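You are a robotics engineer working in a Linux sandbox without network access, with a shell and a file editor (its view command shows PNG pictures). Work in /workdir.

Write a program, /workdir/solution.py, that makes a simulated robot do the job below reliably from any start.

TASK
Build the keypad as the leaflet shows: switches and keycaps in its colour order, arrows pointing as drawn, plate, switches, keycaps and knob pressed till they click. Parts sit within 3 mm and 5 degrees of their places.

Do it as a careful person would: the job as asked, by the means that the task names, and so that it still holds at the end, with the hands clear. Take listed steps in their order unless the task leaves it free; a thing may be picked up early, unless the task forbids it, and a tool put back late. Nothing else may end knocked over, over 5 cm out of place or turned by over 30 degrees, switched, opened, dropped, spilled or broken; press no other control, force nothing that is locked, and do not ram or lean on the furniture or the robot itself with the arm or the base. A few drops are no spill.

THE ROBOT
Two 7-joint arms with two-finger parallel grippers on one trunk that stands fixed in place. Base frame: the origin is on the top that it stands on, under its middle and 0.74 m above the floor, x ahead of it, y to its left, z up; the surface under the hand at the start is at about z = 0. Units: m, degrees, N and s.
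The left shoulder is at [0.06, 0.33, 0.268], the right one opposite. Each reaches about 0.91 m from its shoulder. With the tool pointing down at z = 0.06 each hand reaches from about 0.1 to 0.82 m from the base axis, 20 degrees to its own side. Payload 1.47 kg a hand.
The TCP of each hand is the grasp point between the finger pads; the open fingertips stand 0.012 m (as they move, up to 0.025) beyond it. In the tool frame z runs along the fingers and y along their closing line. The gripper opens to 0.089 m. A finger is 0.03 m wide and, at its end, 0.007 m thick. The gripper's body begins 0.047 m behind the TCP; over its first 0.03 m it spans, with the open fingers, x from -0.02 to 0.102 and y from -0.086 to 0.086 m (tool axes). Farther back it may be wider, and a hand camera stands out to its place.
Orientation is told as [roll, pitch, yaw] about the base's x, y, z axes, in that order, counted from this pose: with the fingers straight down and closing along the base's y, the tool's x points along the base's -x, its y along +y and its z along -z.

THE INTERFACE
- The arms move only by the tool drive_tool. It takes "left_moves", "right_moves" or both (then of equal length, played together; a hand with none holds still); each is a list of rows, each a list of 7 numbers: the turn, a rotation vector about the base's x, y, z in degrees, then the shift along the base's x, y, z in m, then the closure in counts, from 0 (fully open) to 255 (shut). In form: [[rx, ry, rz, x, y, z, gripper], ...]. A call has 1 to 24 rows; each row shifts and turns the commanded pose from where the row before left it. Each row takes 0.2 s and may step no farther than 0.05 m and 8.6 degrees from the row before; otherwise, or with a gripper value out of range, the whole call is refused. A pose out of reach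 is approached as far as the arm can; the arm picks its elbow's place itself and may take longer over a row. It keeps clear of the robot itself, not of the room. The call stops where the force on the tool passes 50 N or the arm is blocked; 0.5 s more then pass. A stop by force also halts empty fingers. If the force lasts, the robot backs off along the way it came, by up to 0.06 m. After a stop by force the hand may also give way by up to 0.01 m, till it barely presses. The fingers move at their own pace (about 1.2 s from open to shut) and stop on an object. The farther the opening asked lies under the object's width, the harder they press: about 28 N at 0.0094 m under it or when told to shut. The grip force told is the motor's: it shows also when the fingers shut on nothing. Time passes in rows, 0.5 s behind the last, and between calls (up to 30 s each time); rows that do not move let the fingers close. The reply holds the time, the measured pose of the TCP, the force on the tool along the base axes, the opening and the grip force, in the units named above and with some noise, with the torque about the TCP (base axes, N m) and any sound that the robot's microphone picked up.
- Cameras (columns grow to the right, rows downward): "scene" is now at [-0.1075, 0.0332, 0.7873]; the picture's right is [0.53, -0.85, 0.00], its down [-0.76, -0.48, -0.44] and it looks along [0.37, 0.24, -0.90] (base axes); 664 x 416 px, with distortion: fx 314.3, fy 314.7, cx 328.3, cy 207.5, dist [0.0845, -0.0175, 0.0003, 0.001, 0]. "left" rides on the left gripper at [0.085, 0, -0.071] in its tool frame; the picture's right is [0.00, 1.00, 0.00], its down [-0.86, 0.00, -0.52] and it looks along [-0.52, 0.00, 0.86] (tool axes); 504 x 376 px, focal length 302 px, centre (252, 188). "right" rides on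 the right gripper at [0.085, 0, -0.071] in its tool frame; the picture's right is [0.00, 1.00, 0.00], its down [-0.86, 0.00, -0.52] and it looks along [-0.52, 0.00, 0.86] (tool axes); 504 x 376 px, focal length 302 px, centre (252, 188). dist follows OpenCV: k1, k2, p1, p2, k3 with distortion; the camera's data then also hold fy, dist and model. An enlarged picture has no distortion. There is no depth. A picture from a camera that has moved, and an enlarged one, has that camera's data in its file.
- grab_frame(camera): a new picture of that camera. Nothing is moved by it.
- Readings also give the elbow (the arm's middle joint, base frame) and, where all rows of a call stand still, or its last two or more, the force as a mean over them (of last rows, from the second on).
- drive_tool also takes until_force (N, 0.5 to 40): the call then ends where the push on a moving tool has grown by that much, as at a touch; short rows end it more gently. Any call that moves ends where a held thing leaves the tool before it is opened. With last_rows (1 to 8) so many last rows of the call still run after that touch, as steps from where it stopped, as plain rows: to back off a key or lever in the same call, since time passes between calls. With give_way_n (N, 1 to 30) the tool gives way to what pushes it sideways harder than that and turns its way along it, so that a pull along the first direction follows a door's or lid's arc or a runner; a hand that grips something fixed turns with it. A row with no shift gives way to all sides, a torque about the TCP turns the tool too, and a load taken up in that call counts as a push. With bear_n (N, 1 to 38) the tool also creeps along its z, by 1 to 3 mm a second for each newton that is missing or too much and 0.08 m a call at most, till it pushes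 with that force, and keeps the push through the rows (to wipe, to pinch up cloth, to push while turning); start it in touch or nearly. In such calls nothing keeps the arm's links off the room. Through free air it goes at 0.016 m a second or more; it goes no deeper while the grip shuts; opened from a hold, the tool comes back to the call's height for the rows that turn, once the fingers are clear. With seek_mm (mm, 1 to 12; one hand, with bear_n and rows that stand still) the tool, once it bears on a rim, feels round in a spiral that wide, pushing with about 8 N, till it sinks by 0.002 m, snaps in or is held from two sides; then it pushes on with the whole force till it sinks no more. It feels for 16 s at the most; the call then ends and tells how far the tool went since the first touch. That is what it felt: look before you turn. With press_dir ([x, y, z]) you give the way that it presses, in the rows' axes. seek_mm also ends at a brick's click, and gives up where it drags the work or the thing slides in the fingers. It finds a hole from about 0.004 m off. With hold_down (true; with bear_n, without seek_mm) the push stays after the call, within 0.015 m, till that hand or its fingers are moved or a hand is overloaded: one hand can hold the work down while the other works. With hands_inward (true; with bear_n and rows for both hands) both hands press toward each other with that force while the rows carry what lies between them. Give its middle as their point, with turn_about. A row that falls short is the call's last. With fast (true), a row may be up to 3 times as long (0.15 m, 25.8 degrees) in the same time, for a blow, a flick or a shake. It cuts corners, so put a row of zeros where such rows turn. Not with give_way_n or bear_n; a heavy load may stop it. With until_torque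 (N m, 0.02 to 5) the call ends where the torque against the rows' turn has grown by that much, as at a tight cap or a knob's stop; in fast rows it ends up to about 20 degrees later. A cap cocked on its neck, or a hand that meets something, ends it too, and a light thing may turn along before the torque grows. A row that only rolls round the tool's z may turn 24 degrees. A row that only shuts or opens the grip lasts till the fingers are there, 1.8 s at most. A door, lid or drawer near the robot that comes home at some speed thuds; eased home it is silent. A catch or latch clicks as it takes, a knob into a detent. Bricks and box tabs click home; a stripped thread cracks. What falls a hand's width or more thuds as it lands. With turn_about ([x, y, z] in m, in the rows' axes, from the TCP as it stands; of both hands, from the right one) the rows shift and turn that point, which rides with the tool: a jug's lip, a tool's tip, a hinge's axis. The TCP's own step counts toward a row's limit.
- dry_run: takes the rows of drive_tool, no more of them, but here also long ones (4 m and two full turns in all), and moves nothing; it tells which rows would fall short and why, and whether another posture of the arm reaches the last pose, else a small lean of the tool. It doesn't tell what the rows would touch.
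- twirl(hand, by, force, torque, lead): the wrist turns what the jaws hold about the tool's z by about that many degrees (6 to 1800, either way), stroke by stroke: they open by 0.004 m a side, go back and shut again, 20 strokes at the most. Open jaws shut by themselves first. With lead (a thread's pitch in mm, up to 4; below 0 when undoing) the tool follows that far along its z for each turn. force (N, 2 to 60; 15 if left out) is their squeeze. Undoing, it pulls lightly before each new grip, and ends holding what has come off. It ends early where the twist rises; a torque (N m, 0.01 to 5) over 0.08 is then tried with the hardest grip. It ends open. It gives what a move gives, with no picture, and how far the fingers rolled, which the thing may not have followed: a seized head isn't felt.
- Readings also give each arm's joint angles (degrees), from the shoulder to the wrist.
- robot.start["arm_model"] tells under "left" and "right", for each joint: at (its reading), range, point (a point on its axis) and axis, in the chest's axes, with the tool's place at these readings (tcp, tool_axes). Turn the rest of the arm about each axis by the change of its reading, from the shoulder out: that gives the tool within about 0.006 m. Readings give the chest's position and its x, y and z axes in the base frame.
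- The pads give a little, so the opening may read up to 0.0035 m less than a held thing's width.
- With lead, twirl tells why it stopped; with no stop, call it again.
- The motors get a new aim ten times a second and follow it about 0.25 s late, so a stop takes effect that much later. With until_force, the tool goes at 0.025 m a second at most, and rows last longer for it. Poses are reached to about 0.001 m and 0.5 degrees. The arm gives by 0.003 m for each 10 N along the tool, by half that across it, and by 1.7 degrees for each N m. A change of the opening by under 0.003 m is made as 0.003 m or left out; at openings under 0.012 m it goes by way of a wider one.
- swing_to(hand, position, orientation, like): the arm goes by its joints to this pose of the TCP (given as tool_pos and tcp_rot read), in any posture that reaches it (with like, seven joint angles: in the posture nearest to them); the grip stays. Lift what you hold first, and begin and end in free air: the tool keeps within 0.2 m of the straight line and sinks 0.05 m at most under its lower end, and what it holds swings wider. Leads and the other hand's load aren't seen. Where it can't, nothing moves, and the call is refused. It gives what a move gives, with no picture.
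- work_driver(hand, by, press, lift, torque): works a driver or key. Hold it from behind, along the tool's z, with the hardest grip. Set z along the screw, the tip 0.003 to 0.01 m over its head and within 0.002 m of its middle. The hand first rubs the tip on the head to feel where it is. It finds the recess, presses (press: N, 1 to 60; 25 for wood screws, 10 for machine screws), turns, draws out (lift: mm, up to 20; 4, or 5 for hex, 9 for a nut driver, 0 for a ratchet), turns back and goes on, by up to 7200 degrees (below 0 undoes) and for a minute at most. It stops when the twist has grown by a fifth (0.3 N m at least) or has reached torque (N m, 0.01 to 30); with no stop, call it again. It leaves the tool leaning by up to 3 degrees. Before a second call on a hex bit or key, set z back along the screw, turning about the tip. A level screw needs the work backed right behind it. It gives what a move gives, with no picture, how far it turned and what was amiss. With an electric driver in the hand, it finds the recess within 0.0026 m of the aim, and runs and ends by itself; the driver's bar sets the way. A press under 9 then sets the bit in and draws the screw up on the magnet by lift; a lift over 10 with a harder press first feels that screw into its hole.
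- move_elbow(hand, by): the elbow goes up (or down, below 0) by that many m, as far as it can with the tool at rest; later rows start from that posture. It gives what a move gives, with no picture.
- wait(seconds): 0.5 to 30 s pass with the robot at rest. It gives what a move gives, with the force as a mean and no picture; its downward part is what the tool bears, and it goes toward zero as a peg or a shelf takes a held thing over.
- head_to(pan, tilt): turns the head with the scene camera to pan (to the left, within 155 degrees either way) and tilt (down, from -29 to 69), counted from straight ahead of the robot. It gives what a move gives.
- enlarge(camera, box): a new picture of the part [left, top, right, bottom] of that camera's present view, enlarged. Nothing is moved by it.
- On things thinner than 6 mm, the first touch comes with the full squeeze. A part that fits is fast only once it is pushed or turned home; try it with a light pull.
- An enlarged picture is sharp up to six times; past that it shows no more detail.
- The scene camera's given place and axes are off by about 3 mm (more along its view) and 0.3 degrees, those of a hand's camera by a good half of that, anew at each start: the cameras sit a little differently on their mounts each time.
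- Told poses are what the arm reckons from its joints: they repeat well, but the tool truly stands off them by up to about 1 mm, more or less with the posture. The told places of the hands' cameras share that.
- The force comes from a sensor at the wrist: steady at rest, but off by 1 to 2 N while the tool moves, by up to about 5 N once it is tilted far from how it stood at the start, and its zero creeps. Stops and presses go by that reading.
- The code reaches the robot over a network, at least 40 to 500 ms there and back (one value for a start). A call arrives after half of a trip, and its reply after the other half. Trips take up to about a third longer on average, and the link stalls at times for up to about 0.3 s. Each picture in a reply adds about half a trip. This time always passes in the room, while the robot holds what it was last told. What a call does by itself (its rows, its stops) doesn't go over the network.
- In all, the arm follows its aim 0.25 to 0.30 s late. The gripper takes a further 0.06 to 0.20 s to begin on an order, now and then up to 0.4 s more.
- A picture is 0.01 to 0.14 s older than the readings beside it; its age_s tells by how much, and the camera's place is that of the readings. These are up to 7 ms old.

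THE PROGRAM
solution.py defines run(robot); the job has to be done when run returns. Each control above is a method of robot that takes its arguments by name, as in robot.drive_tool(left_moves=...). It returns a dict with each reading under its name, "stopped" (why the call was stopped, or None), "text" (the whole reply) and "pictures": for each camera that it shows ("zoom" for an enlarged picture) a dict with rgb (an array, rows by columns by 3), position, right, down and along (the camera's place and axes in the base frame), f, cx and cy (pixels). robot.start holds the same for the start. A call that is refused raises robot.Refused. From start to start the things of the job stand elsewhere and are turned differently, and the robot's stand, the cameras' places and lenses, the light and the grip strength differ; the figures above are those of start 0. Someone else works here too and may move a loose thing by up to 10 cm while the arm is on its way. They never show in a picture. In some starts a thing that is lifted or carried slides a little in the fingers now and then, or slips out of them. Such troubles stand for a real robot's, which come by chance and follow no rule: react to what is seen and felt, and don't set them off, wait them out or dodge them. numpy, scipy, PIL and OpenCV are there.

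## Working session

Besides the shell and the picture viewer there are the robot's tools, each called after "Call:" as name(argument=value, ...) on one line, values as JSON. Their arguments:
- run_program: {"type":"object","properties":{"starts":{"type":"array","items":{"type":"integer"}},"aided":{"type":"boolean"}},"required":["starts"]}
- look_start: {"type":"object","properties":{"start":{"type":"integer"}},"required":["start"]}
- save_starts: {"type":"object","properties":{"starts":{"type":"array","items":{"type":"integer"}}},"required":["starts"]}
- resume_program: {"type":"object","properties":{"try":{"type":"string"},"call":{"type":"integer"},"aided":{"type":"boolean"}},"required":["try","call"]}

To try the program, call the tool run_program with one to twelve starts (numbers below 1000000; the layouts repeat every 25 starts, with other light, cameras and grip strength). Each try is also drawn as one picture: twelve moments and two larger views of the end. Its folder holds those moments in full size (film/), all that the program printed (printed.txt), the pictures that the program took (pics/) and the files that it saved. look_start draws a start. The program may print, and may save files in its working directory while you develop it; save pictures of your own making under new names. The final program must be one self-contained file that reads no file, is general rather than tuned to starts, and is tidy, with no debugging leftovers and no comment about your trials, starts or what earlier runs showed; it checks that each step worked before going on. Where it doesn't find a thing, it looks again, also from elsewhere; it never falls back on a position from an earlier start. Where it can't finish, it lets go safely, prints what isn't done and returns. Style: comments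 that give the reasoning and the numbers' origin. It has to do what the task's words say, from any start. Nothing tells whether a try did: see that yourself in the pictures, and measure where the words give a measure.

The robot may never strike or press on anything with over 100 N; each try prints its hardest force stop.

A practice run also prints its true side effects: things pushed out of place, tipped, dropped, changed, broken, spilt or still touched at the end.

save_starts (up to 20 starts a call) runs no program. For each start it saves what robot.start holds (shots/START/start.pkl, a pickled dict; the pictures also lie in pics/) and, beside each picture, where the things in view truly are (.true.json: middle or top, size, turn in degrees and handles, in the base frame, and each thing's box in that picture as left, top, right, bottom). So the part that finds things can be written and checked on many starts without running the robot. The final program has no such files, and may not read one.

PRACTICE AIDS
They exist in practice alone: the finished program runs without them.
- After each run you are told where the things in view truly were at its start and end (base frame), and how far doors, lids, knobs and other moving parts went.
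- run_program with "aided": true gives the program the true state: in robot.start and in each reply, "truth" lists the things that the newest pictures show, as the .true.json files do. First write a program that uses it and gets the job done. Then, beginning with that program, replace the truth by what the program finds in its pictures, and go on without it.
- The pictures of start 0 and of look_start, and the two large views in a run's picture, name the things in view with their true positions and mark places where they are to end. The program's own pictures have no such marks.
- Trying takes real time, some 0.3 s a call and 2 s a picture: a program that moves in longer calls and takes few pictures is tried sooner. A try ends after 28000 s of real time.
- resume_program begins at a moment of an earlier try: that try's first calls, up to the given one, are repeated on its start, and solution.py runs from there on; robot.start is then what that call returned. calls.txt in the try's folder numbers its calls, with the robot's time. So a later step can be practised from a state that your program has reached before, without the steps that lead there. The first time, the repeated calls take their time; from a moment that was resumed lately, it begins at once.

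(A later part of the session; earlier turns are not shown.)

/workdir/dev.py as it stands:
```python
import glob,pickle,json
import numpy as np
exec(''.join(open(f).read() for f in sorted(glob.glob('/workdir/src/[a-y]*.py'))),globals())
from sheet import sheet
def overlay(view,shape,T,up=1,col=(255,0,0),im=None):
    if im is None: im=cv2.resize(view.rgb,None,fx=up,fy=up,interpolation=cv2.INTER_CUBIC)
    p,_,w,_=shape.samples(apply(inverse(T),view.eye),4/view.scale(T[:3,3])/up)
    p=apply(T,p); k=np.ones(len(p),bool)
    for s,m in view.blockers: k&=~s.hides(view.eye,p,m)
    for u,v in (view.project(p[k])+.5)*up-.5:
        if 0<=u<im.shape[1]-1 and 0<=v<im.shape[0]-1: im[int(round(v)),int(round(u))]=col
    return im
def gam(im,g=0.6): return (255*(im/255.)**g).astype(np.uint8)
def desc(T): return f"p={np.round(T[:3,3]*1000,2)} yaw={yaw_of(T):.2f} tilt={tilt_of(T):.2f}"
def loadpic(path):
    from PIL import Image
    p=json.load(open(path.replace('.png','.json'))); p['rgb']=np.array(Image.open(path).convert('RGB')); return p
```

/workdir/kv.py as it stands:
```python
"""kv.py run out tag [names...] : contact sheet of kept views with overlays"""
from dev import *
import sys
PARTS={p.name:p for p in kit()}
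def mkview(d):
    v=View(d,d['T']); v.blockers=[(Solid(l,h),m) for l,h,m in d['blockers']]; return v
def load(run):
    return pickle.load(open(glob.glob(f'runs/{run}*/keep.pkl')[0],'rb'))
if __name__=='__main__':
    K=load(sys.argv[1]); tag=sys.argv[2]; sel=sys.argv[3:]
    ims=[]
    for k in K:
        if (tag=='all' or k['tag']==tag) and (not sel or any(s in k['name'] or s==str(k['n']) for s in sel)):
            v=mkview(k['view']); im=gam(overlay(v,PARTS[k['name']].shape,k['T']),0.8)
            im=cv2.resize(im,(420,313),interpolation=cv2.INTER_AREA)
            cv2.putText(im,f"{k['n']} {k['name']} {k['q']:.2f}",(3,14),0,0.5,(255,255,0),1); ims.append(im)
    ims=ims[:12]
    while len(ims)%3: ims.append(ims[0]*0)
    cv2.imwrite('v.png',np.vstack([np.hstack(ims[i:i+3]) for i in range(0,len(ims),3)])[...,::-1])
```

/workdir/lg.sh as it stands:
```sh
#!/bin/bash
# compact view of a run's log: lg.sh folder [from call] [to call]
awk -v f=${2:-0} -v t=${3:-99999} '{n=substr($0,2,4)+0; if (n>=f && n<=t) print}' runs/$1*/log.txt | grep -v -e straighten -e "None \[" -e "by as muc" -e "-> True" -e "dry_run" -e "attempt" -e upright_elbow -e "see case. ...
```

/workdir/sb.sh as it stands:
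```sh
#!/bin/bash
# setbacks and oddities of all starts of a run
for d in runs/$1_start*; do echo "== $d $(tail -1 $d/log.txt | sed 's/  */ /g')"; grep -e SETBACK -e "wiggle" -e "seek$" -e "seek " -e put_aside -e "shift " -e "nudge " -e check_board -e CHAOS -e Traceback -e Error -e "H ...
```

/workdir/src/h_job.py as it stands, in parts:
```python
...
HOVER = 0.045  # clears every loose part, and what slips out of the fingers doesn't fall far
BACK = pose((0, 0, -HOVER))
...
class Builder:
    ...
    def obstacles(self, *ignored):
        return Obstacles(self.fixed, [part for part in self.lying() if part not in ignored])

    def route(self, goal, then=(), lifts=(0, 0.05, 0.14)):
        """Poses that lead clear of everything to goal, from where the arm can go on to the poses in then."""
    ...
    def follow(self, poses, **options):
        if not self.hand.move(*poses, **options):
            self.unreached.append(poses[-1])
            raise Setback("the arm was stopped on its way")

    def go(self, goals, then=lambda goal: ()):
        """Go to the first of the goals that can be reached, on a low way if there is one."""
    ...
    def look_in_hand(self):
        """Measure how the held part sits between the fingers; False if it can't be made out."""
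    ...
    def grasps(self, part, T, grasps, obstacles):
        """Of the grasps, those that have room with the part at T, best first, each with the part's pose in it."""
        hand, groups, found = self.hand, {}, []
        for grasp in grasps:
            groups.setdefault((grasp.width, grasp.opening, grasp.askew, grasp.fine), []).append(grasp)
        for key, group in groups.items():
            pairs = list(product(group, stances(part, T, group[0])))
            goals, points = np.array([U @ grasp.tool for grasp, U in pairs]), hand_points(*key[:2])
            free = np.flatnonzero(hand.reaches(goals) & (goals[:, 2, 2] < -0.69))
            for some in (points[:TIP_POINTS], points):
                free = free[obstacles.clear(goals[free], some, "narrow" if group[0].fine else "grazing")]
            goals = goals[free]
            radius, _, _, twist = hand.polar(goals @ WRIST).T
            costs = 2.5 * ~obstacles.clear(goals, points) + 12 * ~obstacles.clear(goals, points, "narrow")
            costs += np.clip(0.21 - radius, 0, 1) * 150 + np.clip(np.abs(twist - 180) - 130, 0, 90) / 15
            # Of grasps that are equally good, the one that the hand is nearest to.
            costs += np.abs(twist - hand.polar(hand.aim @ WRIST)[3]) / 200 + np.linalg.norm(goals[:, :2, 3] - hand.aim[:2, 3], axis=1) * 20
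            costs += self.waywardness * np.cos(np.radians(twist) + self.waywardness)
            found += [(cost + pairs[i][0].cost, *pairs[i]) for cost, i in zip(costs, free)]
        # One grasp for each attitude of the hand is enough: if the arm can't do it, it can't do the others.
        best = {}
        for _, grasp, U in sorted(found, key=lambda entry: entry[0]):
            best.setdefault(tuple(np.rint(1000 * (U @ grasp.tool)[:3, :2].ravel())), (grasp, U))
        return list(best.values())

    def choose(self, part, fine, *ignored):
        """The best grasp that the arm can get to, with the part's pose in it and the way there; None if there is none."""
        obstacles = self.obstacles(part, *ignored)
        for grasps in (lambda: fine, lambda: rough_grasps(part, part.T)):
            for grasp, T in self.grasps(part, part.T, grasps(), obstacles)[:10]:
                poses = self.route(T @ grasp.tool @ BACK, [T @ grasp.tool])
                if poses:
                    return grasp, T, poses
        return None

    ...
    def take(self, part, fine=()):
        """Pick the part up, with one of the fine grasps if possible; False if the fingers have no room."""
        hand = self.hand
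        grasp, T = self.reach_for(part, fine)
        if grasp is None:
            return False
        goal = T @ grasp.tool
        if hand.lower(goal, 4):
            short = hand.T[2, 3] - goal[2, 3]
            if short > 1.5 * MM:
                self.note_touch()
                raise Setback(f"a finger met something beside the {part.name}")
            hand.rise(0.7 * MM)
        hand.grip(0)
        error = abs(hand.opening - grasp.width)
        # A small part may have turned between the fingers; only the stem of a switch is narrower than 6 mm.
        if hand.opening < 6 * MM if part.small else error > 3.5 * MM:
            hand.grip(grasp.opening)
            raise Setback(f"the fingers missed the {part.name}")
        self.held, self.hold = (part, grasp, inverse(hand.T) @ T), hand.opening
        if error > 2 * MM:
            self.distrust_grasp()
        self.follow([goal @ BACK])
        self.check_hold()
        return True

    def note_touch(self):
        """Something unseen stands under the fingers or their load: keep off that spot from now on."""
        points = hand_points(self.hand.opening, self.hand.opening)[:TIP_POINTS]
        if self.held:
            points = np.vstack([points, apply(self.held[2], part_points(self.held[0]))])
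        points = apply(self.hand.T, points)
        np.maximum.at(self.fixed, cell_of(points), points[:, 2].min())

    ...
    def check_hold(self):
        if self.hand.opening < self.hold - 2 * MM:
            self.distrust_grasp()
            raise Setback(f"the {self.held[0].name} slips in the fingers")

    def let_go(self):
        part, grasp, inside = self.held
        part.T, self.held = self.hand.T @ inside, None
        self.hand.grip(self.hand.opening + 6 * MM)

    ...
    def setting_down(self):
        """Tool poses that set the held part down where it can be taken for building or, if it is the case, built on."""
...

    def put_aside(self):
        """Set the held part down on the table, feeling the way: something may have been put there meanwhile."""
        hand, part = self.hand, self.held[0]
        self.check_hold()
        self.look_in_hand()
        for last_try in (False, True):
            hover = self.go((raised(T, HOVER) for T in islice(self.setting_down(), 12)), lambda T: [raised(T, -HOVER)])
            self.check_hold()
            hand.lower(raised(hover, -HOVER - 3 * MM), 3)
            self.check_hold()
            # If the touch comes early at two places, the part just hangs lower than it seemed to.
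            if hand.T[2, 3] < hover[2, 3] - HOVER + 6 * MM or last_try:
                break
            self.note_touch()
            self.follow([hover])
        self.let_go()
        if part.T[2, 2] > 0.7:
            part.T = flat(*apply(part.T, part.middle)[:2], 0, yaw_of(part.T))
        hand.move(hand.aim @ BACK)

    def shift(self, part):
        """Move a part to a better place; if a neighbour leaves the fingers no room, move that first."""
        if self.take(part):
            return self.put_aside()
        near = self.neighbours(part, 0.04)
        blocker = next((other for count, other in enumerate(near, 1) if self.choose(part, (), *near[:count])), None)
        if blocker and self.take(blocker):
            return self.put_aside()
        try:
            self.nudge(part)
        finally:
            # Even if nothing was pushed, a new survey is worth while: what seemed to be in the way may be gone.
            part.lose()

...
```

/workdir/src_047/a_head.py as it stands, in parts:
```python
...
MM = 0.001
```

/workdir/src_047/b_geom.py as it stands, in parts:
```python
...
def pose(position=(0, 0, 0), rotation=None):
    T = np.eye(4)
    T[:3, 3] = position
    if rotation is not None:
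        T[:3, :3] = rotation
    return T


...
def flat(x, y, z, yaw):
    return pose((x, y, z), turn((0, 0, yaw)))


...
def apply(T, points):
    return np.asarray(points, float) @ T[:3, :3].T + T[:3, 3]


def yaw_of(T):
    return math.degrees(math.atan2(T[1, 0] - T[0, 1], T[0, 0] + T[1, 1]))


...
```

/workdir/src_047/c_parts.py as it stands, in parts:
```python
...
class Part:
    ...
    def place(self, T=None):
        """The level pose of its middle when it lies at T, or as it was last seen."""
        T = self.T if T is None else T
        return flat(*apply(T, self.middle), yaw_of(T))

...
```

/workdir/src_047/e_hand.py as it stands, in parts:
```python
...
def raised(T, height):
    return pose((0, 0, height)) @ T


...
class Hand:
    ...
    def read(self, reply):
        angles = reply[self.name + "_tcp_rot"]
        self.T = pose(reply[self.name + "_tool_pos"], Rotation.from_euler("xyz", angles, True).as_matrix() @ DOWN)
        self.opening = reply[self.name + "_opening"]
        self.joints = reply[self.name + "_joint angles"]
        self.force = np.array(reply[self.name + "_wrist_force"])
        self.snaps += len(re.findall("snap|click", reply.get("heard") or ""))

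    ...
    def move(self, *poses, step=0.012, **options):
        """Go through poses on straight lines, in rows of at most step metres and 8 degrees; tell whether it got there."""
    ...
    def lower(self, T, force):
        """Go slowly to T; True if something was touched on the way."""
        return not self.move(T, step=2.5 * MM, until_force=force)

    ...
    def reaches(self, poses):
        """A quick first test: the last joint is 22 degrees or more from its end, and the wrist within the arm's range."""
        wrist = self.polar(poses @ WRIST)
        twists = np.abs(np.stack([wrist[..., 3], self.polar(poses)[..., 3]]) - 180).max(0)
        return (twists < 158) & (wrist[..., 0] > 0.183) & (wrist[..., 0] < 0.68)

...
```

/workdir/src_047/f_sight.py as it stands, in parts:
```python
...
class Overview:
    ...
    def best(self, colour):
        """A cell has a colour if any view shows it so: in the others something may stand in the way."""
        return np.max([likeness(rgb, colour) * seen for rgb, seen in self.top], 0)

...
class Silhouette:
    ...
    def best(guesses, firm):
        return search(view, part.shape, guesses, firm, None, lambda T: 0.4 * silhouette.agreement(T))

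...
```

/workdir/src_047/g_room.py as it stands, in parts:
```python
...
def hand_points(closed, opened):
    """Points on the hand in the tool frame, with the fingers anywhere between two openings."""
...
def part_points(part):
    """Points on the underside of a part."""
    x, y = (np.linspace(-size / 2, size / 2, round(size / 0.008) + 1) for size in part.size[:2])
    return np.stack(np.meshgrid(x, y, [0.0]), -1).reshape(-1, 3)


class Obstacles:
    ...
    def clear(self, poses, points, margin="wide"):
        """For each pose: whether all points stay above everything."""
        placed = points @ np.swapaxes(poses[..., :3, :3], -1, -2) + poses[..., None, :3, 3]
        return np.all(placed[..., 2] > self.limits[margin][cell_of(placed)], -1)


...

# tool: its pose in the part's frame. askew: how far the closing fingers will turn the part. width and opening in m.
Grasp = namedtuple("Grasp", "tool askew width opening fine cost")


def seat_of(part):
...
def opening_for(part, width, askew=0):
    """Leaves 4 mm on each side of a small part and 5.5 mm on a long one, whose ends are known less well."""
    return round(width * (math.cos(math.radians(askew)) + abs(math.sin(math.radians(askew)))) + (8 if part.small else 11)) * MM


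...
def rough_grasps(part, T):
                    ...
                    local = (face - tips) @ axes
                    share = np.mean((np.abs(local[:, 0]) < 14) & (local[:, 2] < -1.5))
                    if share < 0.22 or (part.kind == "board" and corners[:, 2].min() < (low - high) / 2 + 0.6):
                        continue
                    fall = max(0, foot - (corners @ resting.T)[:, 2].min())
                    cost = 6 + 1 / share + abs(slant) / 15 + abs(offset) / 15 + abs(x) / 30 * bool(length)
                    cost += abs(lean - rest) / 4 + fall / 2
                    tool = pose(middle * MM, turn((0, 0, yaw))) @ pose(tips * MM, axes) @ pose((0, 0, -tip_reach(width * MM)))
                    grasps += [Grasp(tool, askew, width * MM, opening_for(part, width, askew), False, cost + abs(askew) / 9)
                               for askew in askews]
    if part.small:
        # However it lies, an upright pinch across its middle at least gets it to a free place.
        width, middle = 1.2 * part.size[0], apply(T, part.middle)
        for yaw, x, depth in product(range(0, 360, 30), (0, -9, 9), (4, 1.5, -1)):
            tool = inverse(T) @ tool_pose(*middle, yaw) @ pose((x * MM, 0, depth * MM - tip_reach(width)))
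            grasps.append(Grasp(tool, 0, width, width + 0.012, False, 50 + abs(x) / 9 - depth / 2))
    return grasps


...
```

```bash
cd /workdir; cp -r src src_047; ./sb.sh 047; for d in runs/047_start*; do grep -c "HEARD snap" $d/log.txt; cat $d/printed.txt | head -3; done
```

```text
== runs/047_start30 [1133 1741] END real 1738 pics 221
62 CHAOS dropped board (277.8,67.6,85.1 y-51.9 t171.8);62 ! chaos;117 CHAOS dropped plate (297.5,160.1,81.1 y68.0 t179.6);117 ! chaos;141 shift plate;147 nudge plate;171 check_board;182 shift plate;200 put_aside;230 wiggle 0.400;260 CHAOS dropped red switch (293.4,200.5,86.8 y-136.6 t179.9);260 ! chaos;287 put_aside;317 wiggle 1.500;354 wiggle 1.500;385 CHAOS dropped brown switch (292.0,189.0,91.1 y-105.5 t179.8);385 ! chaos;416 put_aside;436 put_aside;493 ! yellow switch has moved;521 CHAOS dropped yellow switch (309.2,175.3,92.0 y179.6 t179.6);521 ! chaos;555 wiggle 1.500;587 put_aside;604 CHAOS dropped green keycap (247.3,168.6,96.2 y-172.7 t179.9);604 ! chaos;639 put_aside;667 put_aside;691 put_aside;785 CHAOS dropped purple keycap (291.2,174.3,100.1 y126.4 t179.8);785 ! chaos;812 put_aside;832  the held thing left the tool; the comman [0.3014, 0.1375, 0.0844];832 ! arm was stopped on its way;861 put_aside;909 put_aside;931 CHAOS dropped teal keycap (316.6,179.3,98.8 y119.7 t179.6);931 ! chaos;958 put_aside;981 put_aside;1004 put_aside;1019 put_aside;1075 CHAOS dropped knob (370.6,119.1,91.0 y122.1 t179.6);1075 ! chaos;1111 wiggle 1.500;
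== runs/047_start31 [ 965 1572] END real 1556 pics 179
63 put_aside;80 CHAOS dropped board (336.0,156.6,86.7 y25.8 t179.8);80 ! chaos;132 CHAOS dropped plate (306.9,143.2,81.9 y26.0 t179.9);132 ! chaos;150 shift plate;159 put_aside;165 check_board;189 wiggle 0.400;190 seek;253 CHAOS dropped blue switch (285.2,134.4,91.8 y151.0 t179.8);253 ! chaos;280 put_aside;303 wiggle 1.500;366 put_aside;383 CHAOS dropped yellow switch (320.5,151.1,92.7 y-28.9 t179.8);383 ! chaos;415 wiggle 1.500;445 CHAOS dropped green keycap (269.8,127.9,98.5 y113.7 t179.9);445 ! chaos;475 put_aside;493 put_aside;511 put_aside;560 put_aside;577 CHAOS dropped orange keycap (293.7,148.0,96.7 y-96.0 t179.6);577 ! chaos;603 put_aside;621 put_aside;673 CHAOS dropped purple keycap (304.5,143.2,98.5 y24.1 t179.9);673 ! chaos;704 put_aside;730 put_aside;787 put_aside;804 CHAOS dropped teal keycap (280.1,129.2,90.0 y-71.9 t179.8);804 ! chaos;828 put_aside;846 put_aside;898 CHAOS dropped knob (189.6,140.1,84.0 y-19.2 t179.6);898 ! chaos;923 put_aside;
== runs/047_start34 [ 879 1201] END real 1194 pics 166
37 shift case;50 put_aside;64 ! case has moved;104 CHAOS dropped board (311.3,100.5,86.0 y-140.0 t179.8);104 ! chaos;192 CHAOS dropped red switch (316.0,28.0,91.6 y-86.9 t179.9);192 ! chaos;218 put_aside;274 CHAOS dropped blue switch (325.7,77.9,91.4 y169.0 t179.7);274 ! chaos;304 put_aside;319 put_aside;373 CHAOS dropped brown switch (313.7,66.2,91.3 y-86.4 t179.7);373 ! chaos;437 CHAOS dropped yellow switch (312.6,84.9,93.5 y-176.7 t179.9);437 ! chaos;499 CHAOS dropped green keycap (238.6,-19.7,86.7 y-18.9 t179.9);499 ! chaos;524 put_aside;581 CHAOS dropped orange keycap (314.6,48.7,98.0 y93.4 t179.8);581 ! chaos;605 put_aside;623 put_aside;677 CHAOS dropped purple keycap (471.8,207.9,85.0 y52.0 t179.6);677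 ! chaos;740 put_aside;757 CHAOS dropped teal keycap (341.8,87.2,87.6 y-43.9 t179.9);757 ! chaos;786 put_aside;834 put_aside;
== runs/047_start35 [ 751 1355] END real 1253 pics 149
37 shift case;46 put_aside;73 put_aside;91 CHAOS dropped board (283.4,145.7,79.8 y-71.3 t179.8);91 ! chaos;120 put_aside;166 wiggle 0.400;167 seek;200 CHAOS dropped red switch (382.8,158.5,86.6 y137.4 t179.9);200 ! chaos;225 put_aside;240 put_aside;297 ! blue switch has moved;323 put_aside;343 CHAOS dropped blue switch (282.4,53.8,83.5 y-153.4 t179.7);343 ! chaos;376 wiggle 1.500;403 wiggle 1.500;433 CHAOS dropped yellow switch (374.8,189.7,91.4 y173.9 t179.9);433 ! chaos;467 wiggle 1.500;484 put_aside;573 put_aside;621 put_aside;673 CHAOS dropped knob (352.2,191.9,95.3 y47.1 t179.8);673 ! chaos;703 put_aside;730 wiggle 1.500;
10
10
10
10
```

View /workdir/runs/047_start34/film.png

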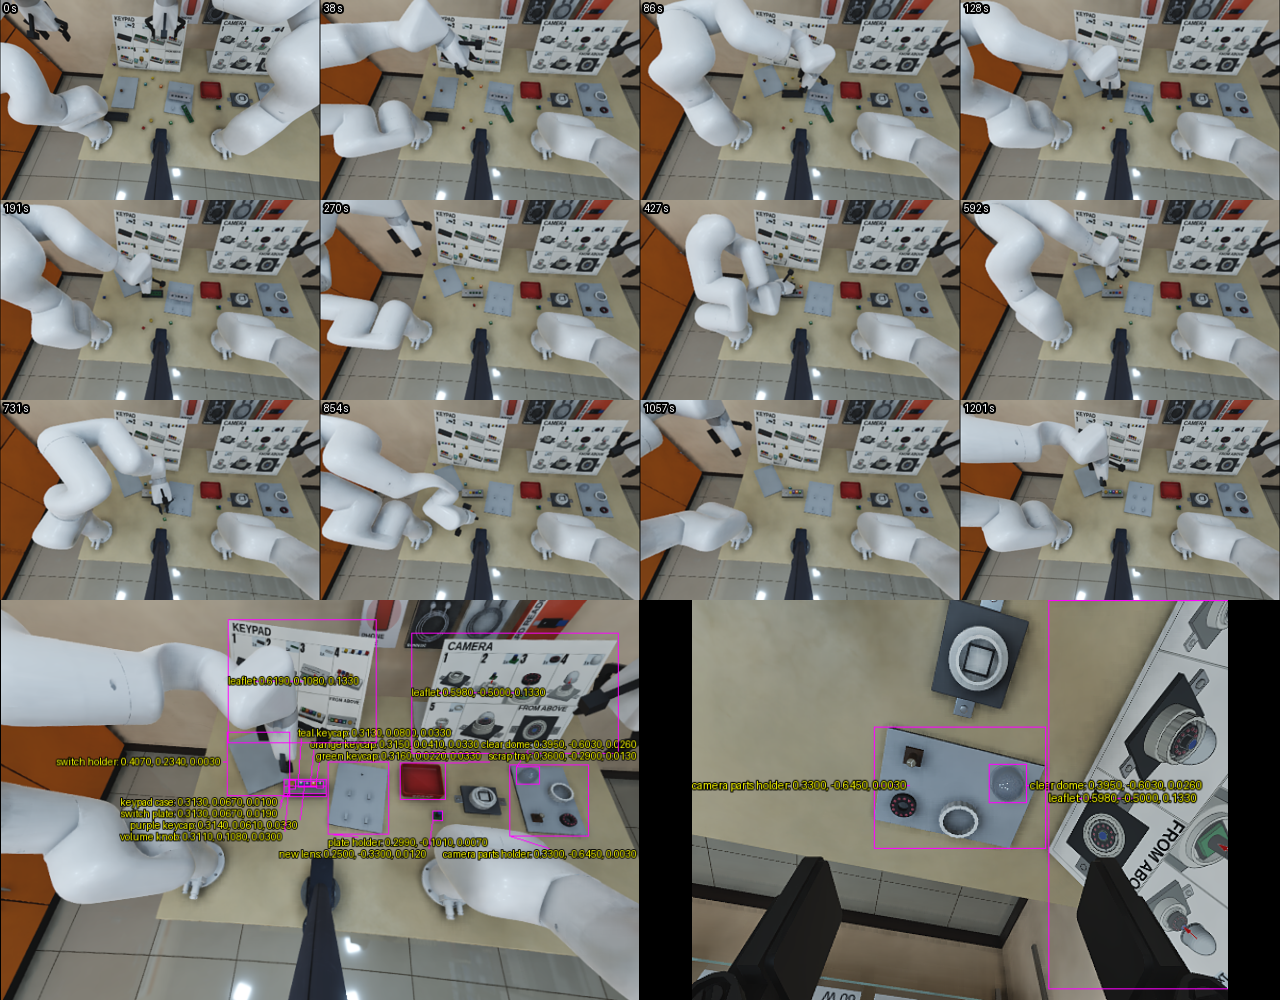

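```bash
cd /workdir && ./lg.sh 047_start34 660 745; ./lg.sh 047_start34 30 110 | grep -v exam; ls runs/047_start34/film | head -20
```

```text
660 HEARD snap [-2.8, 2.8, 15.1]
665 see case (313.1,67.9,0.0 y93.2 t0.0) q=0.88 OK
666 seated True orange keycap (0.1,-0.1,0.0 y-0.3 t0.0) q=0.77
666 take purple keycap [4]
670 see purple keycap (525.5,352.6,-0.1 y-40.5 t0.2) q=0.92 OK
672 grasp G(fine=True askew=0 c=0.7 (6.5,0.0,29.0 y0.0 t180.0)) world (530.4,348.5,29.0 y0.0 t180.0)
674 gripped 17.5
675 insert
677 CHAOS dropped purple keycap (471.8,207.9,85.0 y52.0 t179.6)
677 SETBACK the chaos
679 survey [1]
695 see purple keycap (495.6,252.2,6.3 y-102.0 t0.3) q=0.92 OK
695 take purple keycap [4]
699 see purple keycap (495.8,251.6,5.8 y-101.9 t0.1) q=0.92 OK
701 grasp G(fine=True askew=0 c=0.0 (6.5,0.0,26.3 y0.0 t180.0)) world (494.4,245.1,32.3 y0.0 t180.0)
703 gripped 18.0
704 insert
708 see case (313.4,67.7,0.0 y93.1 t0.0) q=0.82 OK
709 in hand purple keycap q=0.88 deg [ 0. -0.1 -0. ] mm [ 0.03 -0.03 0.19] freez=0.26 op=18.0
710 psf (-0.3,1.0,10.5 y-0.2 t0.2) [ 0. -0.2 0. ]
711 keypad moved [0.15 0.11] 0.02
713 psf (-0.3,-0.0,1.1 y-0.2 t0.2) [0. 0. 0.6]
713 psf (-0.3,-0.0,1.1 y-0.2 t0.2) [0. 0. 0.6]
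713 psf (-0.1,0.1,1.1 y-0.2 t0.2) [0. 0. 0.6]
714 press purple keycap
722 HEARD snap [-2.3, 3.2, 14.1]
727 see case (313.5,67.6,0.2 y93.2 t0.0) q=0.84 OK
728 seated True purple keycap (-0.0,-0.0,0.0 y-0.1 t0.0) q=0.86
731 take teal keycap [4]
735 see teal keycap (382.4,120.7,-0.2 y-166.4 t0.2) q=0.92 OK
737 grasp G(fine=False askew=0 c=7.4 (0.0,0.0,27.0 y0.0 t180.0)) world (382.4,120.9,27.0 y0.0 t180.0)
739 gripped 18.0
740 put_aside
741 in hand teal keycap q=0.90 deg [-0.6 -0. 0.1] mm [-0.05 -0.01 0.56] freez=0.61 op=18.0
30 see case (150.2,262.2,-0.5 y88.5 t0.3) q=0.86 OK
31 see red switch (96.3,101.6,0.3 y59.4 t0.6) q=0.92 OK
32 see brown switch (320.0,265.2,21.8 y114.6 t2.8) q=0.78 OK
36 see blue switch (267.4,360.9,8.5 y9.6 t1.1) q=0.87 OK
37 see purple keycap (525.0,352.0,-0.7 y-40.4 t0.2) q=0.88 OK
37 shift case
37 take case
38 DRY 24 left hand would fall short row 24 (row 24: the arm would meet the robot's body; short by 0.014 m and 0.0 degrees; no clear posture reaches t
39 DRY 24 left hand would fall short row 24 (row 24: the arm would meet the robot's body; short by 0.014 m and 0.0 degrees; no clear posture reaches t
40 DRY 24 left hand would fall short row 24 (row 24: the arm would meet the robot's body; short by 0.014 m and 0.0 degrees; no clear posture reaches t
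47 grasp G(fine=False askew=0 c=11.1 (-55.0,0.0,28.3 y0.0 t161.0)) world (149.3,207.1,28.3 y88.5 t161.0)
49 gripped 49.9
50 put_aside
51 in hand case q=0.14 deg [-0.2 0. 0.1] mm [-0.49 -0.41 -0.97] freez=2.17 op=49.9
60 -> False 
60 orient
64 see case (312.1,76.2,-0.1 y93.2 t0.0) q=0.67 NO 
64 SETBACK the case has moved
64 survey [1]
81 see brown switch (317.9,264.7,21.1 y92.3 t1.7) q=0.15 NO 
82 see brown switch (394.2,257.4,9.5 y143.2 t0.7) q=0.84 OK
82 orient
86 see case (312.2,68.3,0.1 y93.2 t0.0) q=0.84 OK
92 see case (313.5,68.0,0.0 y93.2 t0.0) q=0.76 OK
93 -> None (313.6,68.0,0.0 y93.2 t0.0)
93 take board [2]
97 see board (196.5,-145.8,9.7 y28.5 t9.4) q=0.88 OK
99 grasp G(fine=True askew=0 c=0.0 (32.0,0.0,29.8 y0.0 t180.0)) world (224.1,-135.6,42.1 y138.6 t170.6)
101 gripped 8.9
102 insert
104 CHAOS dropped board (311.3,100.5,86.0 y-140.0 t179.8)
104 SETBACK the chaos
106 survey [1]
00_0s.png
01_38s.png
02_86s.png
03_128s.png
04_191s.png
05_270s.png
06_427s.png
07_592s.png
08_731s.png
09_854s.png
10_1057s.png
11_1201s.png
```

```bash
cd /workdir && ls runs/047_start34/pics | grep -v json | grep left | tr '\n' ' '; grep -n "grab_frame" runs/047_start34/calls.txt | tr '\n' ';' | cut -c1-1500; cat mont.py
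```

```text
000_left.png 011_left.png 018_left.png 024_left.png 083_left.png 089_left.png 094_left.png 132_left.png 138_left.png 142_left.png 228_left.png 234_left.png 238_left.png 316_left.png 322_left.png 326_left.png 421_left.png 427_left.png 431_left.png 488_left.png 493_left.png 497_left.png 553_left.png 559_left.png 563_left.png 637_left.png 643_left.png 647_left.png 737_left.png 743_left.png 747_left.png 819_left.png 825_left.png 829_left.png 9:9 12.1 s grab_frame;15:15 20.4 s grab_frame;20:20 23.2 s grab_frame;68:68 93.4 s grab_frame;73:73 101.7 s grab_frame;77:77 104.5 s grab_frame;110:110 150.3 s grab_frame;115:115 158.8 s grab_frame;119:119 161.8 s grab_frame;197:197 264.6 s grab_frame;202:202 273.0 s grab_frame;206:206 275.9 s grab_frame;279:279 377.6 s grab_frame;284:284 386.0 s grab_frame;288:288 389.7 s grab_frame;378:378 523.5 s grab_frame;383:383 531.8 s grab_frame;387:387 534.6 s grab_frame;442:442 605.7 s grab_frame;447:447 614.0 s grab_frame;451:451 616.9 s grab_frame;505:505 685.6 s grab_frame;510:510 694.1 s grab_frame;514:514 697.1 s grab_frame;586:586 802.9 s grab_frame;591:591 811.4 s grab_frame;595:595 814.4 s grab_frame;683:683 945.7 s grab_frame;688:688 954.1 s grab_frame;692:692 957.7 s grab_frame;763:763 1051.2 s grab_frame;768:768 1059.8 s grab_frame;772:772 1062.8 s grab_frame;
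import sys
from PIL import Image
out=sys.argv[1]; n=int(sys.argv[2]); fs=sys.argv[3:]
ims=[Image.open(f).convert('RGB') for f in fs]
w=max(i.width for i in ims); h=max(i.height for i in ims)
M=Image.new('RGB',(w*n,h*((len(ims)+n-1)//n)))
for k,i in enumerate(ims): M.paste(i,((k%n)*w,(k//n)*h))
M.save(out)
```

```bash
cd /workdir && P=runs/047_start34/pics; python3 mont.py v.png 3 $P/018_left.png $P/643_left.png $P/743_left.png $P/825_left.png $P/011_left.png $P/737_left.png
```

```text
(no output)
```

View /workdir/v.png

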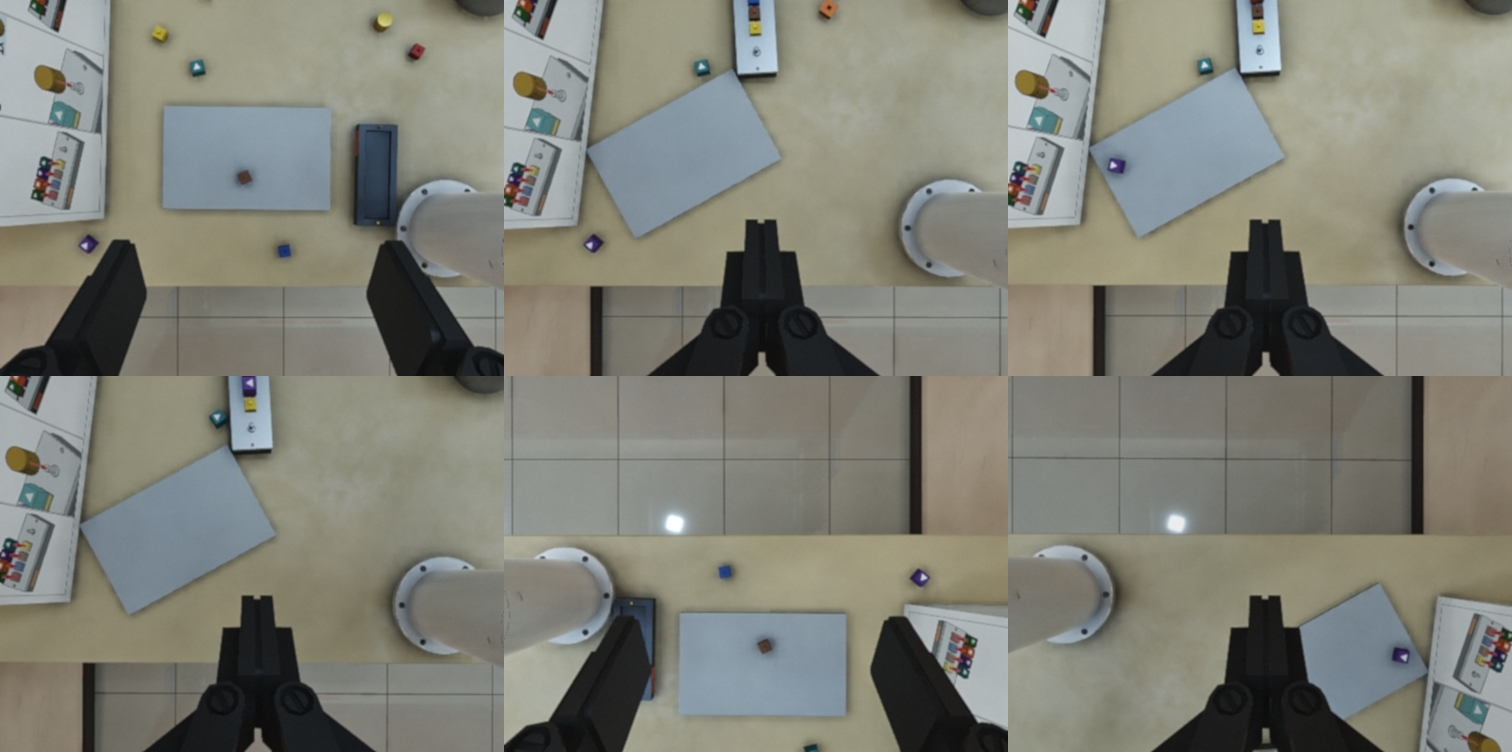

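```bash
cd /workdir && P=runs/047_start34/pics; ls $P | grep -v json | sed -n 14,34p | tr '\n' ' '; sed -n 44,66p runs/047_start34/calls.txt | tr '\n' ';'; awk '{n=substr($0,2,4)+0; if (n>=47 && n<=64) print}' runs/047_start34/log.txt | cut -c1-220; python3 kv.py 047_start34 held case
```

```text
030_zoom.png 031_zoom.png 032_zoom.png 036_zoom.png 037_zoom.png 038_zoom.png 044_zoom.png 045_zoom.png 055_zoom.png 063_zoom.png 078_zoom.png 083_left.png 089_left.png 094_left.png 095_zoom.png 099_zoom.png 100_zoom.png 105_zoom.png 106_zoom.png 112_zoom.png 113_zoom.png 44 67.2 s drive_tool;45 67.2 s enlarge;46 67.9 s dry_run;47 68.7 s drive_tool;48 73.0 s drive_tool;49 74.9 s drive_tool;50 76.3 s drive_tool;51 76.3 s enlarge;52 76.8 s dry_run;53 78.6 s drive_tool;54 79.7 s drive_tool;55 80.5 s drive_tool;56 80.7 s dry_run;57 82.1 s drive_tool;58 83.3 s drive_tool;59 84.8 s drive_tool;60 86.2 s drive_tool;61 86.4 s dry_run;62 86.5 s dry_run;63 89.6 s drive_tool;64 89.7 s enlarge;65 90.1 s dry_run;66 90.2 s dry_run;[  47     69]       grasp G(fine=False askew=0 c=11.1 (-55.0,0.0,28.3 y0.0 t161.0)) world (149.3,207.1,28.3 y88.5 t161.0) j [58.2, -33.4, 9.9, 173.5, -2.8, 56.9, -23.6]
[  49     75]       gripped 49.9
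[  50     76]       -> True 
[  50     76]     put_aside
[  51     76]       in hand case q=0.14 tool-nominal deg [-0.2  0.   0.1] mm [-0.49 -0.41 -0.97] freez=2.17 op=49.9
[  54     80]       stopped: stopped in row 3 (left hand): the force on the tool changed by as much [0.2165, 0.0403, 0.0714] [-1.4, -1.2, -3.5]
[  58     83]       stopped: stopped in row 3 (left hand): the force on the tool changed by as much [0.3164, 0.024, 0.0714] [-3.4, -1.1, -2.6]
[  60     86]   -> False 
[  60     86] attempt board
[  60     86]   straighten_arm
[  60     86]     -> None [47.5, 9.6, 9.7, 123.9, -14.0, 63.4, -26.3]
[  60     86]   orient
[  64     90]     see case (312.1,76.2,-0.1 y93.2 t0.0) q=0.67 NO 
[  64     90]     SETBACK the case has moved
[  64     90] attempt board
[  64     90]   straighten_arm
[  64     90]     -> None [38.0, -6.3, 4.4, 145.9, 0.1, 40.5, 41.3]
[  64     90]   survey [1]
```

```bash
cd /workdir && P=runs/047_start34/pics; python3 mont.py v2.png 3 $P/045_zoom.png $P/055_zoom.png $P/063_zoom.png $P/078_zoom.png runs/047_start34/film/01_38s.png runs/047_start34/film/02_86s.png; python3 -c "
from PIL import Image; i=Image.open('/workdir/v2.png'); print(i.size); i.thumbnail((1600,1000)); i.save('/workdir/v2.png')"
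```

```text
(1920, 800)
```

View /workdir/v2.png

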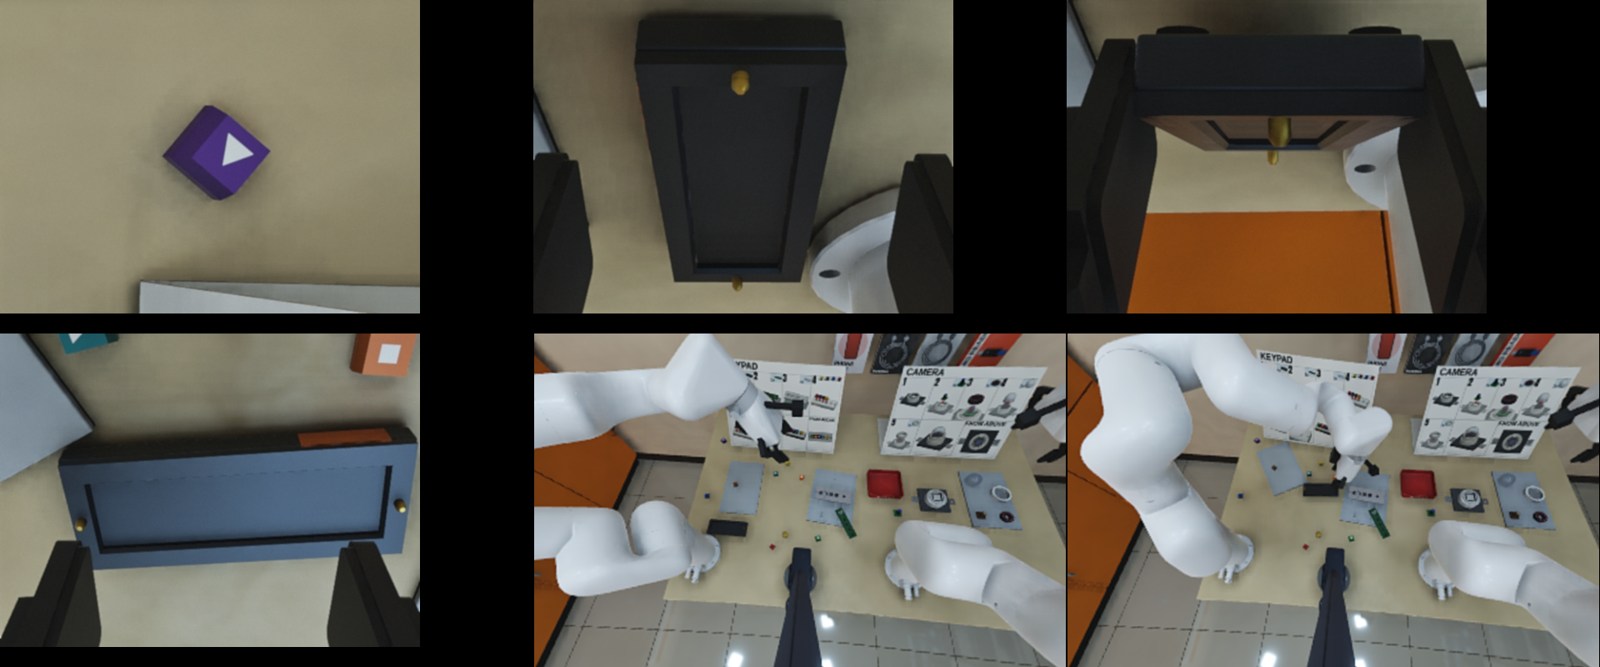

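```bash
cd /workdir; for f in runs/0[234]*/log.txt; do awk -v f=$f '/take case/{on=1} on&&/grasp G/{g=$0} on&&/in hand case/{print f, g, $0; on=0}' $f; done | sed -e 's/  */ /g' -e 's/ j \[[^]]*\]//' -e 's/runs.//' -e 's/.log.txt//' -e 's/tool-nominal//' -e 's/\[ *[0-9]* *[0-9]*\]//g' | cut -c1-220; grep -l "take case" runs/*/log.txt | wc -l;  for f in runs/0[34]*/log.txt; do awk -v f=$f '/take plate/{on=1} on&&/grasp G/{g=$0} on&&/in hand plate/{print f, g, $0; on=0}' $f; done | sed -e 's/  */ /g' -e 's/ j \[[^]]*\]//' -e 's/runs.//' -e 's/.log.txt//' -e 's/tool-nominal//' -e 's/\[ *[0-9]* *[0-9]*\]//g' -e 's/world ([^)]*)//' | grep -v "(0.0,0.0" | cut -c1-200
```

```text
030_start1  grasp G(fine=False askew=0 c=8.0 (-6.0,0.0,24.7 y0.0 t0.0)) world (263.6,156.2,24.7 y0.0 t0.0)  in hand case q=0.87  deg [ 0.3 0.1 -0.1] mm [ 0.86 -0.12 -0.04] op=50.0
034_start2  grasp G(fine=False askew=0 c=8.0 (6.0,-0.0,24.7 y0.0 t180.0)) world (202.5,163.5,24.7 y0.0 t180.0)  in hand case q=0.88  deg [0.2 0.2 0. ] mm [-0.64 0.02 0. ] freez=-0.02 op=50.0
036_start0  grasp G(fine=False askew=0 c=8.0 (6.0,0.0,24.7 y0.0 t180.0)) world (335.8,185.4,24.7 y0.0 t180.0)  in hand case q=0.90  deg [ 0.1 -0.3 0. ] mm [-0.62 0.02 0. ] freez=-0.03 op=50.1
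037_start10  grasp G(fine=False askew=0 c=7.8 (3.0,0.0,24.7 y0.0 t180.0)) world (399.7,168.7,24.7 y0.0 t180.0)  in hand case q=0.95  deg [ 0.4 -0.1 -0. ] mm [-0.02 0.05 0.74] freez=0.91 op=50.0
037_start9  grasp G(fine=False askew=0 c=11.1 (-55.0,0.0,28.3 y0.0 t161.0)) world (149.7,207.5,28.3 y88.7 t161.0)  in hand case q=0.15  deg [0.2 0.1 0.3] mm [-0.08 -0.13 -1.07] freez=0.91 op=49.9
040_start27  grasp G(fine=False askew=0 c=7.8 (-3.0,0.0,24.7 y0.0 t180.0)) world (199.6,165.4,24.7 y0.0 t180.0)  in hand case q=0.87  deg [-0.2 0. -0.1] mm [0.05 0.03 0.27] freez=0.25 op=50.2
044_start29  grasp G(fine=False askew=0 c=9.4 (51.0,0.0,24.7 y0.0 t180.0)) world (342.7,251.3,24.7 y0.0 t180.0)  in hand case q=0.80  deg [-1.5 -1.2 0.1] mm [-0.97 -0.22 -0.92] freez=-0.27 op=50.0
045_start34  grasp G(fine=False askew=0 c=11.1 (-55.0,0.0,28.3 y0.0 t161.0)) world (149.3,207.2,28.3 y88.5 t161.0)  in hand case q=0.11  deg [ 0. -0.1 -0.1] mm [-0.1 -0.27 0.62] freez=2.21 op=49.9
045_start35  grasp G(fine=False askew=0 c=7.8 (-3.0,0.0,24.7 y0.0 t180.0)) world (399.7,168.9,24.7 y0.0 t180.0)  in hand case q=0.98  deg [ 0.1 0.5 -0.2] mm [-0.45 -0.04 0.37] freez=-0.01 op=50.0
047_start30  grasp G(fine=False askew=0 c=8.7 (-3.0,0.0,29.5 y0.0 t180.0)) world (294.5,159.3,29.5 y0.0 t180.0)  in hand case q=0.91  deg [ 0. 0.6 -0. ] mm [ 0.05 0.03 -0.01] freez=0.18 op=50.0
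047_start34  grasp G(fine=False askew=0 c=11.1 (-55.0,0.0,28.3 y0.0 t161.0)) world (149.3,207.1,28.3 y88.5 t161.0)  in hand case q=0.14  deg [-0.2 0. 0.1] mm [-0.49 -0.41 -0.97] freez=2.17 op=49.9
047_start35  grasp G(fine=False askew=0 c=7.8 (-3.0,0.0,24.7 y0.0 t180.0)) world (399.7,168.8,24.7 y0.0 t180.0)  in hand case q=0.98  deg [-0.1 0.9 -0.1] mm [-0.18 -0.05 0.19] freez=0.18 op=50.0
14
037_start25  grasp G(fine=False askew=0 c=9.9 (-17.7,-0.0,23.5 y180.0 t176.4))   in hand plate q=0.91  deg [ 0.1 -0.3 -0.2] mm [-0.24 -0.07 1.53] freez=1.46 op=49.9
038_start30  grasp G(fine=False askew=0 c=11.7 (-35.0,0.0,23.9 y0.0 t180.0))   in hand plate q=0.87  deg [-0.1 0.4 0.2] mm [ 0.09 0.11 -0.51] freez=-0.53 op=50.0
042_start25  grasp G(fine=True askew=0 c=2.8 (-20.0,0.0,23.9 y0.0 t180.0))   in hand plate q=0.93  deg [0.1 4.1 0.1] mm [-0.65 0.08 -1.35] freez=-2.20 op=49.9
044_start29  grasp G(fine=True askew=0 c=3.5 (20.0,0.0,23.9 y0.0 t180.0))   in hand plate q=0.96  deg [ 0.3 -0.1 0.2] mm [-0.67 -0.03 -1.23] freez=-0.75 op=50.0
045_start30  grasp G(fine=False askew=0 c=12.1 (-32.8,0.0,25.0 y180.0 t160.7))   in hand plate q=0.79  deg [ 1.2 -0.5 -1.2] mm [ 1.74 -0.78 -2.73] freez=-2.77 op=50.0
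045_start31  grasp G(fine=False askew=0 c=7.8 (-1.2,0.0,22.7 y180.0 t176.7))   in hand plate q=0.95  deg [-1.2 0.2 -0.1] mm [ 0.52 -0.09 -1.11] freez=-0.75 op=50.0
047_start30  grasp G(fine=True askew=0 c=2.8 (-20.0,0.0,23.9 y0.0 t180.0))   in hand plate q=0.98  deg [ 0. 0.5 -0. ] mm [ 0.08 0.03 -0.59] freez=-0.61 op=50.0
047_start31  grasp G(fine=False askew=0 c=11.4 (22.5,0.0,25.0 y0.0 t173.6))   in hand plate q=0.93  deg [-0.7 -0.2 -0.3] mm [-0.54 0.07 -0.46] freez=0.07 op=50.0
```

```bash
cd /workdir && python3 - <<'E'
p='src/g_room.py'; s=open(p).read()
s=s.replace('''# tool: its pose in the part's frame. askew: how far the closing fingers will turn the part. width and opening in m.
Grasp = namedtuple("Grasp", "tool askew width opening fine cost")
''','''# tool: its pose in the part's frame. askew: how far the closing fingers will turn the part. width and opening in m.
# tow: if not 0, the part can't be lifted in this grasp, and is only drawn so far along its x over the table.
Grasp = namedtuple("Grasp", "tool askew width opening fine cost tow", defaults=[0])
''')
s=s.replace('''                    grasps += [Grasp(tool, askew, width * MM, opening_for(part, width, askew), False, cost + abs(askew) / 9)
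                               for askew in askews]
''','''                    # The case is heavy: lifted near one end, it swings down and sweeps the table with the other.
                    tow = math.copysign(0.04, x) if part.kind == "case" and abs(x + tips[0] * math.cos(math.radians(yaw))) > 27 else 0
                    grasps += [Grasp(tool, askew, width * MM, opening_for(part, width, askew), False,
                                     cost + abs(askew) / 9 + 8 * bool(tow), tow) for askew in askews]
''')
open(p,'w').write(s)
p='src/h_job.py'; s=open(p).read()
s=s.replace('''            best.setdefault(tuple(np.rint(1000 * (U @ grasp.tool)[:3, :2].ravel())), (grasp, U))
        return list(best.values())
''','''            best.setdefault((grasp.tow, *np.rint(1000 * (U @ grasp.tool)[:3, :2].ravel())), (grasp, U))
        return [(grasp, U) for grasp, U in best.values() if not grasp.tow or self.can_tow(part, U, grasp, obstacles)]

    def can_tow(self, part, T, grasp, obstacles):
        """Whether there is room to draw the part from T, for the hand and for the end that goes ahead."""
        goal, points = T @ pose((grasp.tow, 0, 0)), part_points(part)
        ahead = points[points[:, 0] / grasp.tow > part.size[0] / 2 / abs(grasp.tow) - 1]
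        hands = np.array([T @ pose((share * grasp.tow, 0, 0)) @ grasp.tool for share in (0.5, 1)])
        return (obstacles.clear(goal, ahead, "grazing") and self.hand.reaches(hands).all()
                and obstacles.clear(hands, hand_points(grasp.width, grasp.opening), "grazing").all())
''')
s=s.replace('''                poses = self.route(T @ grasp.tool @ BACK, [T @ grasp.tool])
''','''                poses = self.route(T @ grasp.tool @ BACK, [T @ pose((x, 0, 0)) @ grasp.tool for x in (0, grasp.tow)])
''')
s=s.replace('''        self.follow([goal @ BACK])
        self.check_hold()
        return True
''','''        if not grasp.tow:
            self.follow([goal @ BACK])
            self.check_hold()
        return True
''')
old=s[s.index('    def put_aside(self):'):s.index('    def shift(self, part):')]
new='''    def set_down(self):
        """Bring the held part onto the table, feeling the way: something may have been put there meanwhile."""
        hand = self.hand
        self.check_hold()
        self.look_in_hand()
        for force in (3, 8):
            hover = self.go((raised(T, HOVER) for T in islice(self.setting_down(), 12)), lambda T: [raised(T, -HOVER)])
            self.check_hold()
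            hand.lower(raised(hover, -HOVER - 3 * MM), force)
            self.check_hold()
            # If the touch comes early at two places, the part just hangs lower than it seemed to; 8 N swing it back.
            if hand.T[2, 3] < hover[2, 3] - HOVER + 6 * MM or force == 8:
                return
            self.note_touch()
            self.follow([hover])

    def put_aside(self):
        """Leave the held part in a free place."""
        hand, (part, grasp, _) = self.hand, self.held
        if grasp.tow:
            hand.lower(pose(grasp.tow * part.T[:3, 0]) @ raised(hand.aim, MM), 8)
        else:
            self.set_down()
        self.let_go()
        if part.T[2, 2] > 0.7:
            part.T = flat(*apply(part.T, part.middle)[:2], 0, yaw_of(part.T))
        hand.move(hand.aim @ BACK)

'''
s=s.replace(old,new)
open(p,'w').write(s)
E
grep -n "tips = axes" -B3 -A14 src/g_room.py | head -40; cat st.py; python3 rs.py 047_start34
```

```text
144-                resting = tool_pose(0, 0, 0, 0, rest)[:3, :3] @ axes.T
145-                foot = (face @ resting.T)[:, 2].min() - 1.2
146-                for offset, depth in product((0, -3, 3, -6, 6, -10, 10, -14, 14), np.arange(-6, 9, 1.2)):
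147:                    tips = axes @ (offset, 0, depth)
148-                    corners = tips + np.outer((-15, 15), axes[:, 0])
149-                    # The pads are 28 wide and end 1.5 mm before the tips. The board's wider parts begin below each face.
150-                    local = (face - tips) @ axes
151-                    share = np.mean((np.abs(local[:, 0]) < 14) & (local[:, 2] < -1.5))
152-                    if share < 0.22 or (part.kind == "board" and corners[:, 2].min() < (low - high) / 2 + 0.6):
153-                        continue
154-                    fall = max(0, foot - (corners @ resting.T)[:, 2].min())
155-                    cost = 6 + 1 / share + abs(slant) / 15 + abs(offset) / 15 + abs(x) / 30 * bool(length)
156-                    cost += abs(lean - rest) / 4 + fall / 2
157-                    tool = pose(middle * MM, turn((0, 0, yaw))) @ pose(tips * MM, axes) @ pose((0, 0, -tip_reach(width * MM)))
158-                    # The case is heavy: lifted near one end, it swings down and sweeps the table with the other.
159-                    tow = math.copysign(0.04, x) if part.kind == "case" and abs(x + tips[0] * math.cos(math.radians(yaw))) > 27 else 0
160-                    grasps += [Grasp(tool, askew, width * MM, opening_for(part, width, askew), False,
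161-                                     cost + abs(askew) / 9 + 8 * bool(tow), tow) for askew in askews]
from dev import *
import zlib
def state(run,n):
    S=pickle.load(open(glob.glob(f'runs/{run}*')[0]+'/states.pkl','rb')); n=max(k for k in S if k<=n)
    d=pickle.loads(zlib.decompress(S[n]))
    b=Builder.__new__(Builder); b.hand=Hand.__new__(Hand); b.hand.__dict__.update(d['hand']); b.hand.can_follow=lambda poses:True
    b.parts=kit(); b.keypad=b.parts[0]; b.built=[]; b.held=None; b.doubts=[]; b.waywardness=0; b.shaken=False; b.vain_searches=0
    for p,T in zip(b.parts,d['T']): p.T=T
    for i in d['built']: b.add(b.parts[i])
    for k in 'oriented hold holders fixed gains'.split(): setattr(b,k,d[k])
    if d['held']: b.held=(b.parts[d['held'][0]],Grasp(*d['held'][1]),d['held'][2])
    b.P={p.name:p for p in b.parts}
    return b
def hmap(b):
    h=b.obstacles().heights
    return cv2.applyColorMap(np.uint8(np.clip(np.sqrt(h/0.1),0,1)*255),cv2.COLORMAP_VIRIDIS)[::-1,::-1]
if __name__=='__main__':
    import sys
    cv2.imwrite('v.png',np.hstack([hmap(state(a.split(':')[0],int(a.split(':')[1]))) for a in sys.argv[1:]]))
[4, 60, 64, 106, 144, 181, 193, 224, 262, 275, 310, 325, 359, 374, 425, 438, 485, 501, 530, 570, 582, 611, 629, 666, 679, 728, 746, 759, 792, 825, 840]
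```

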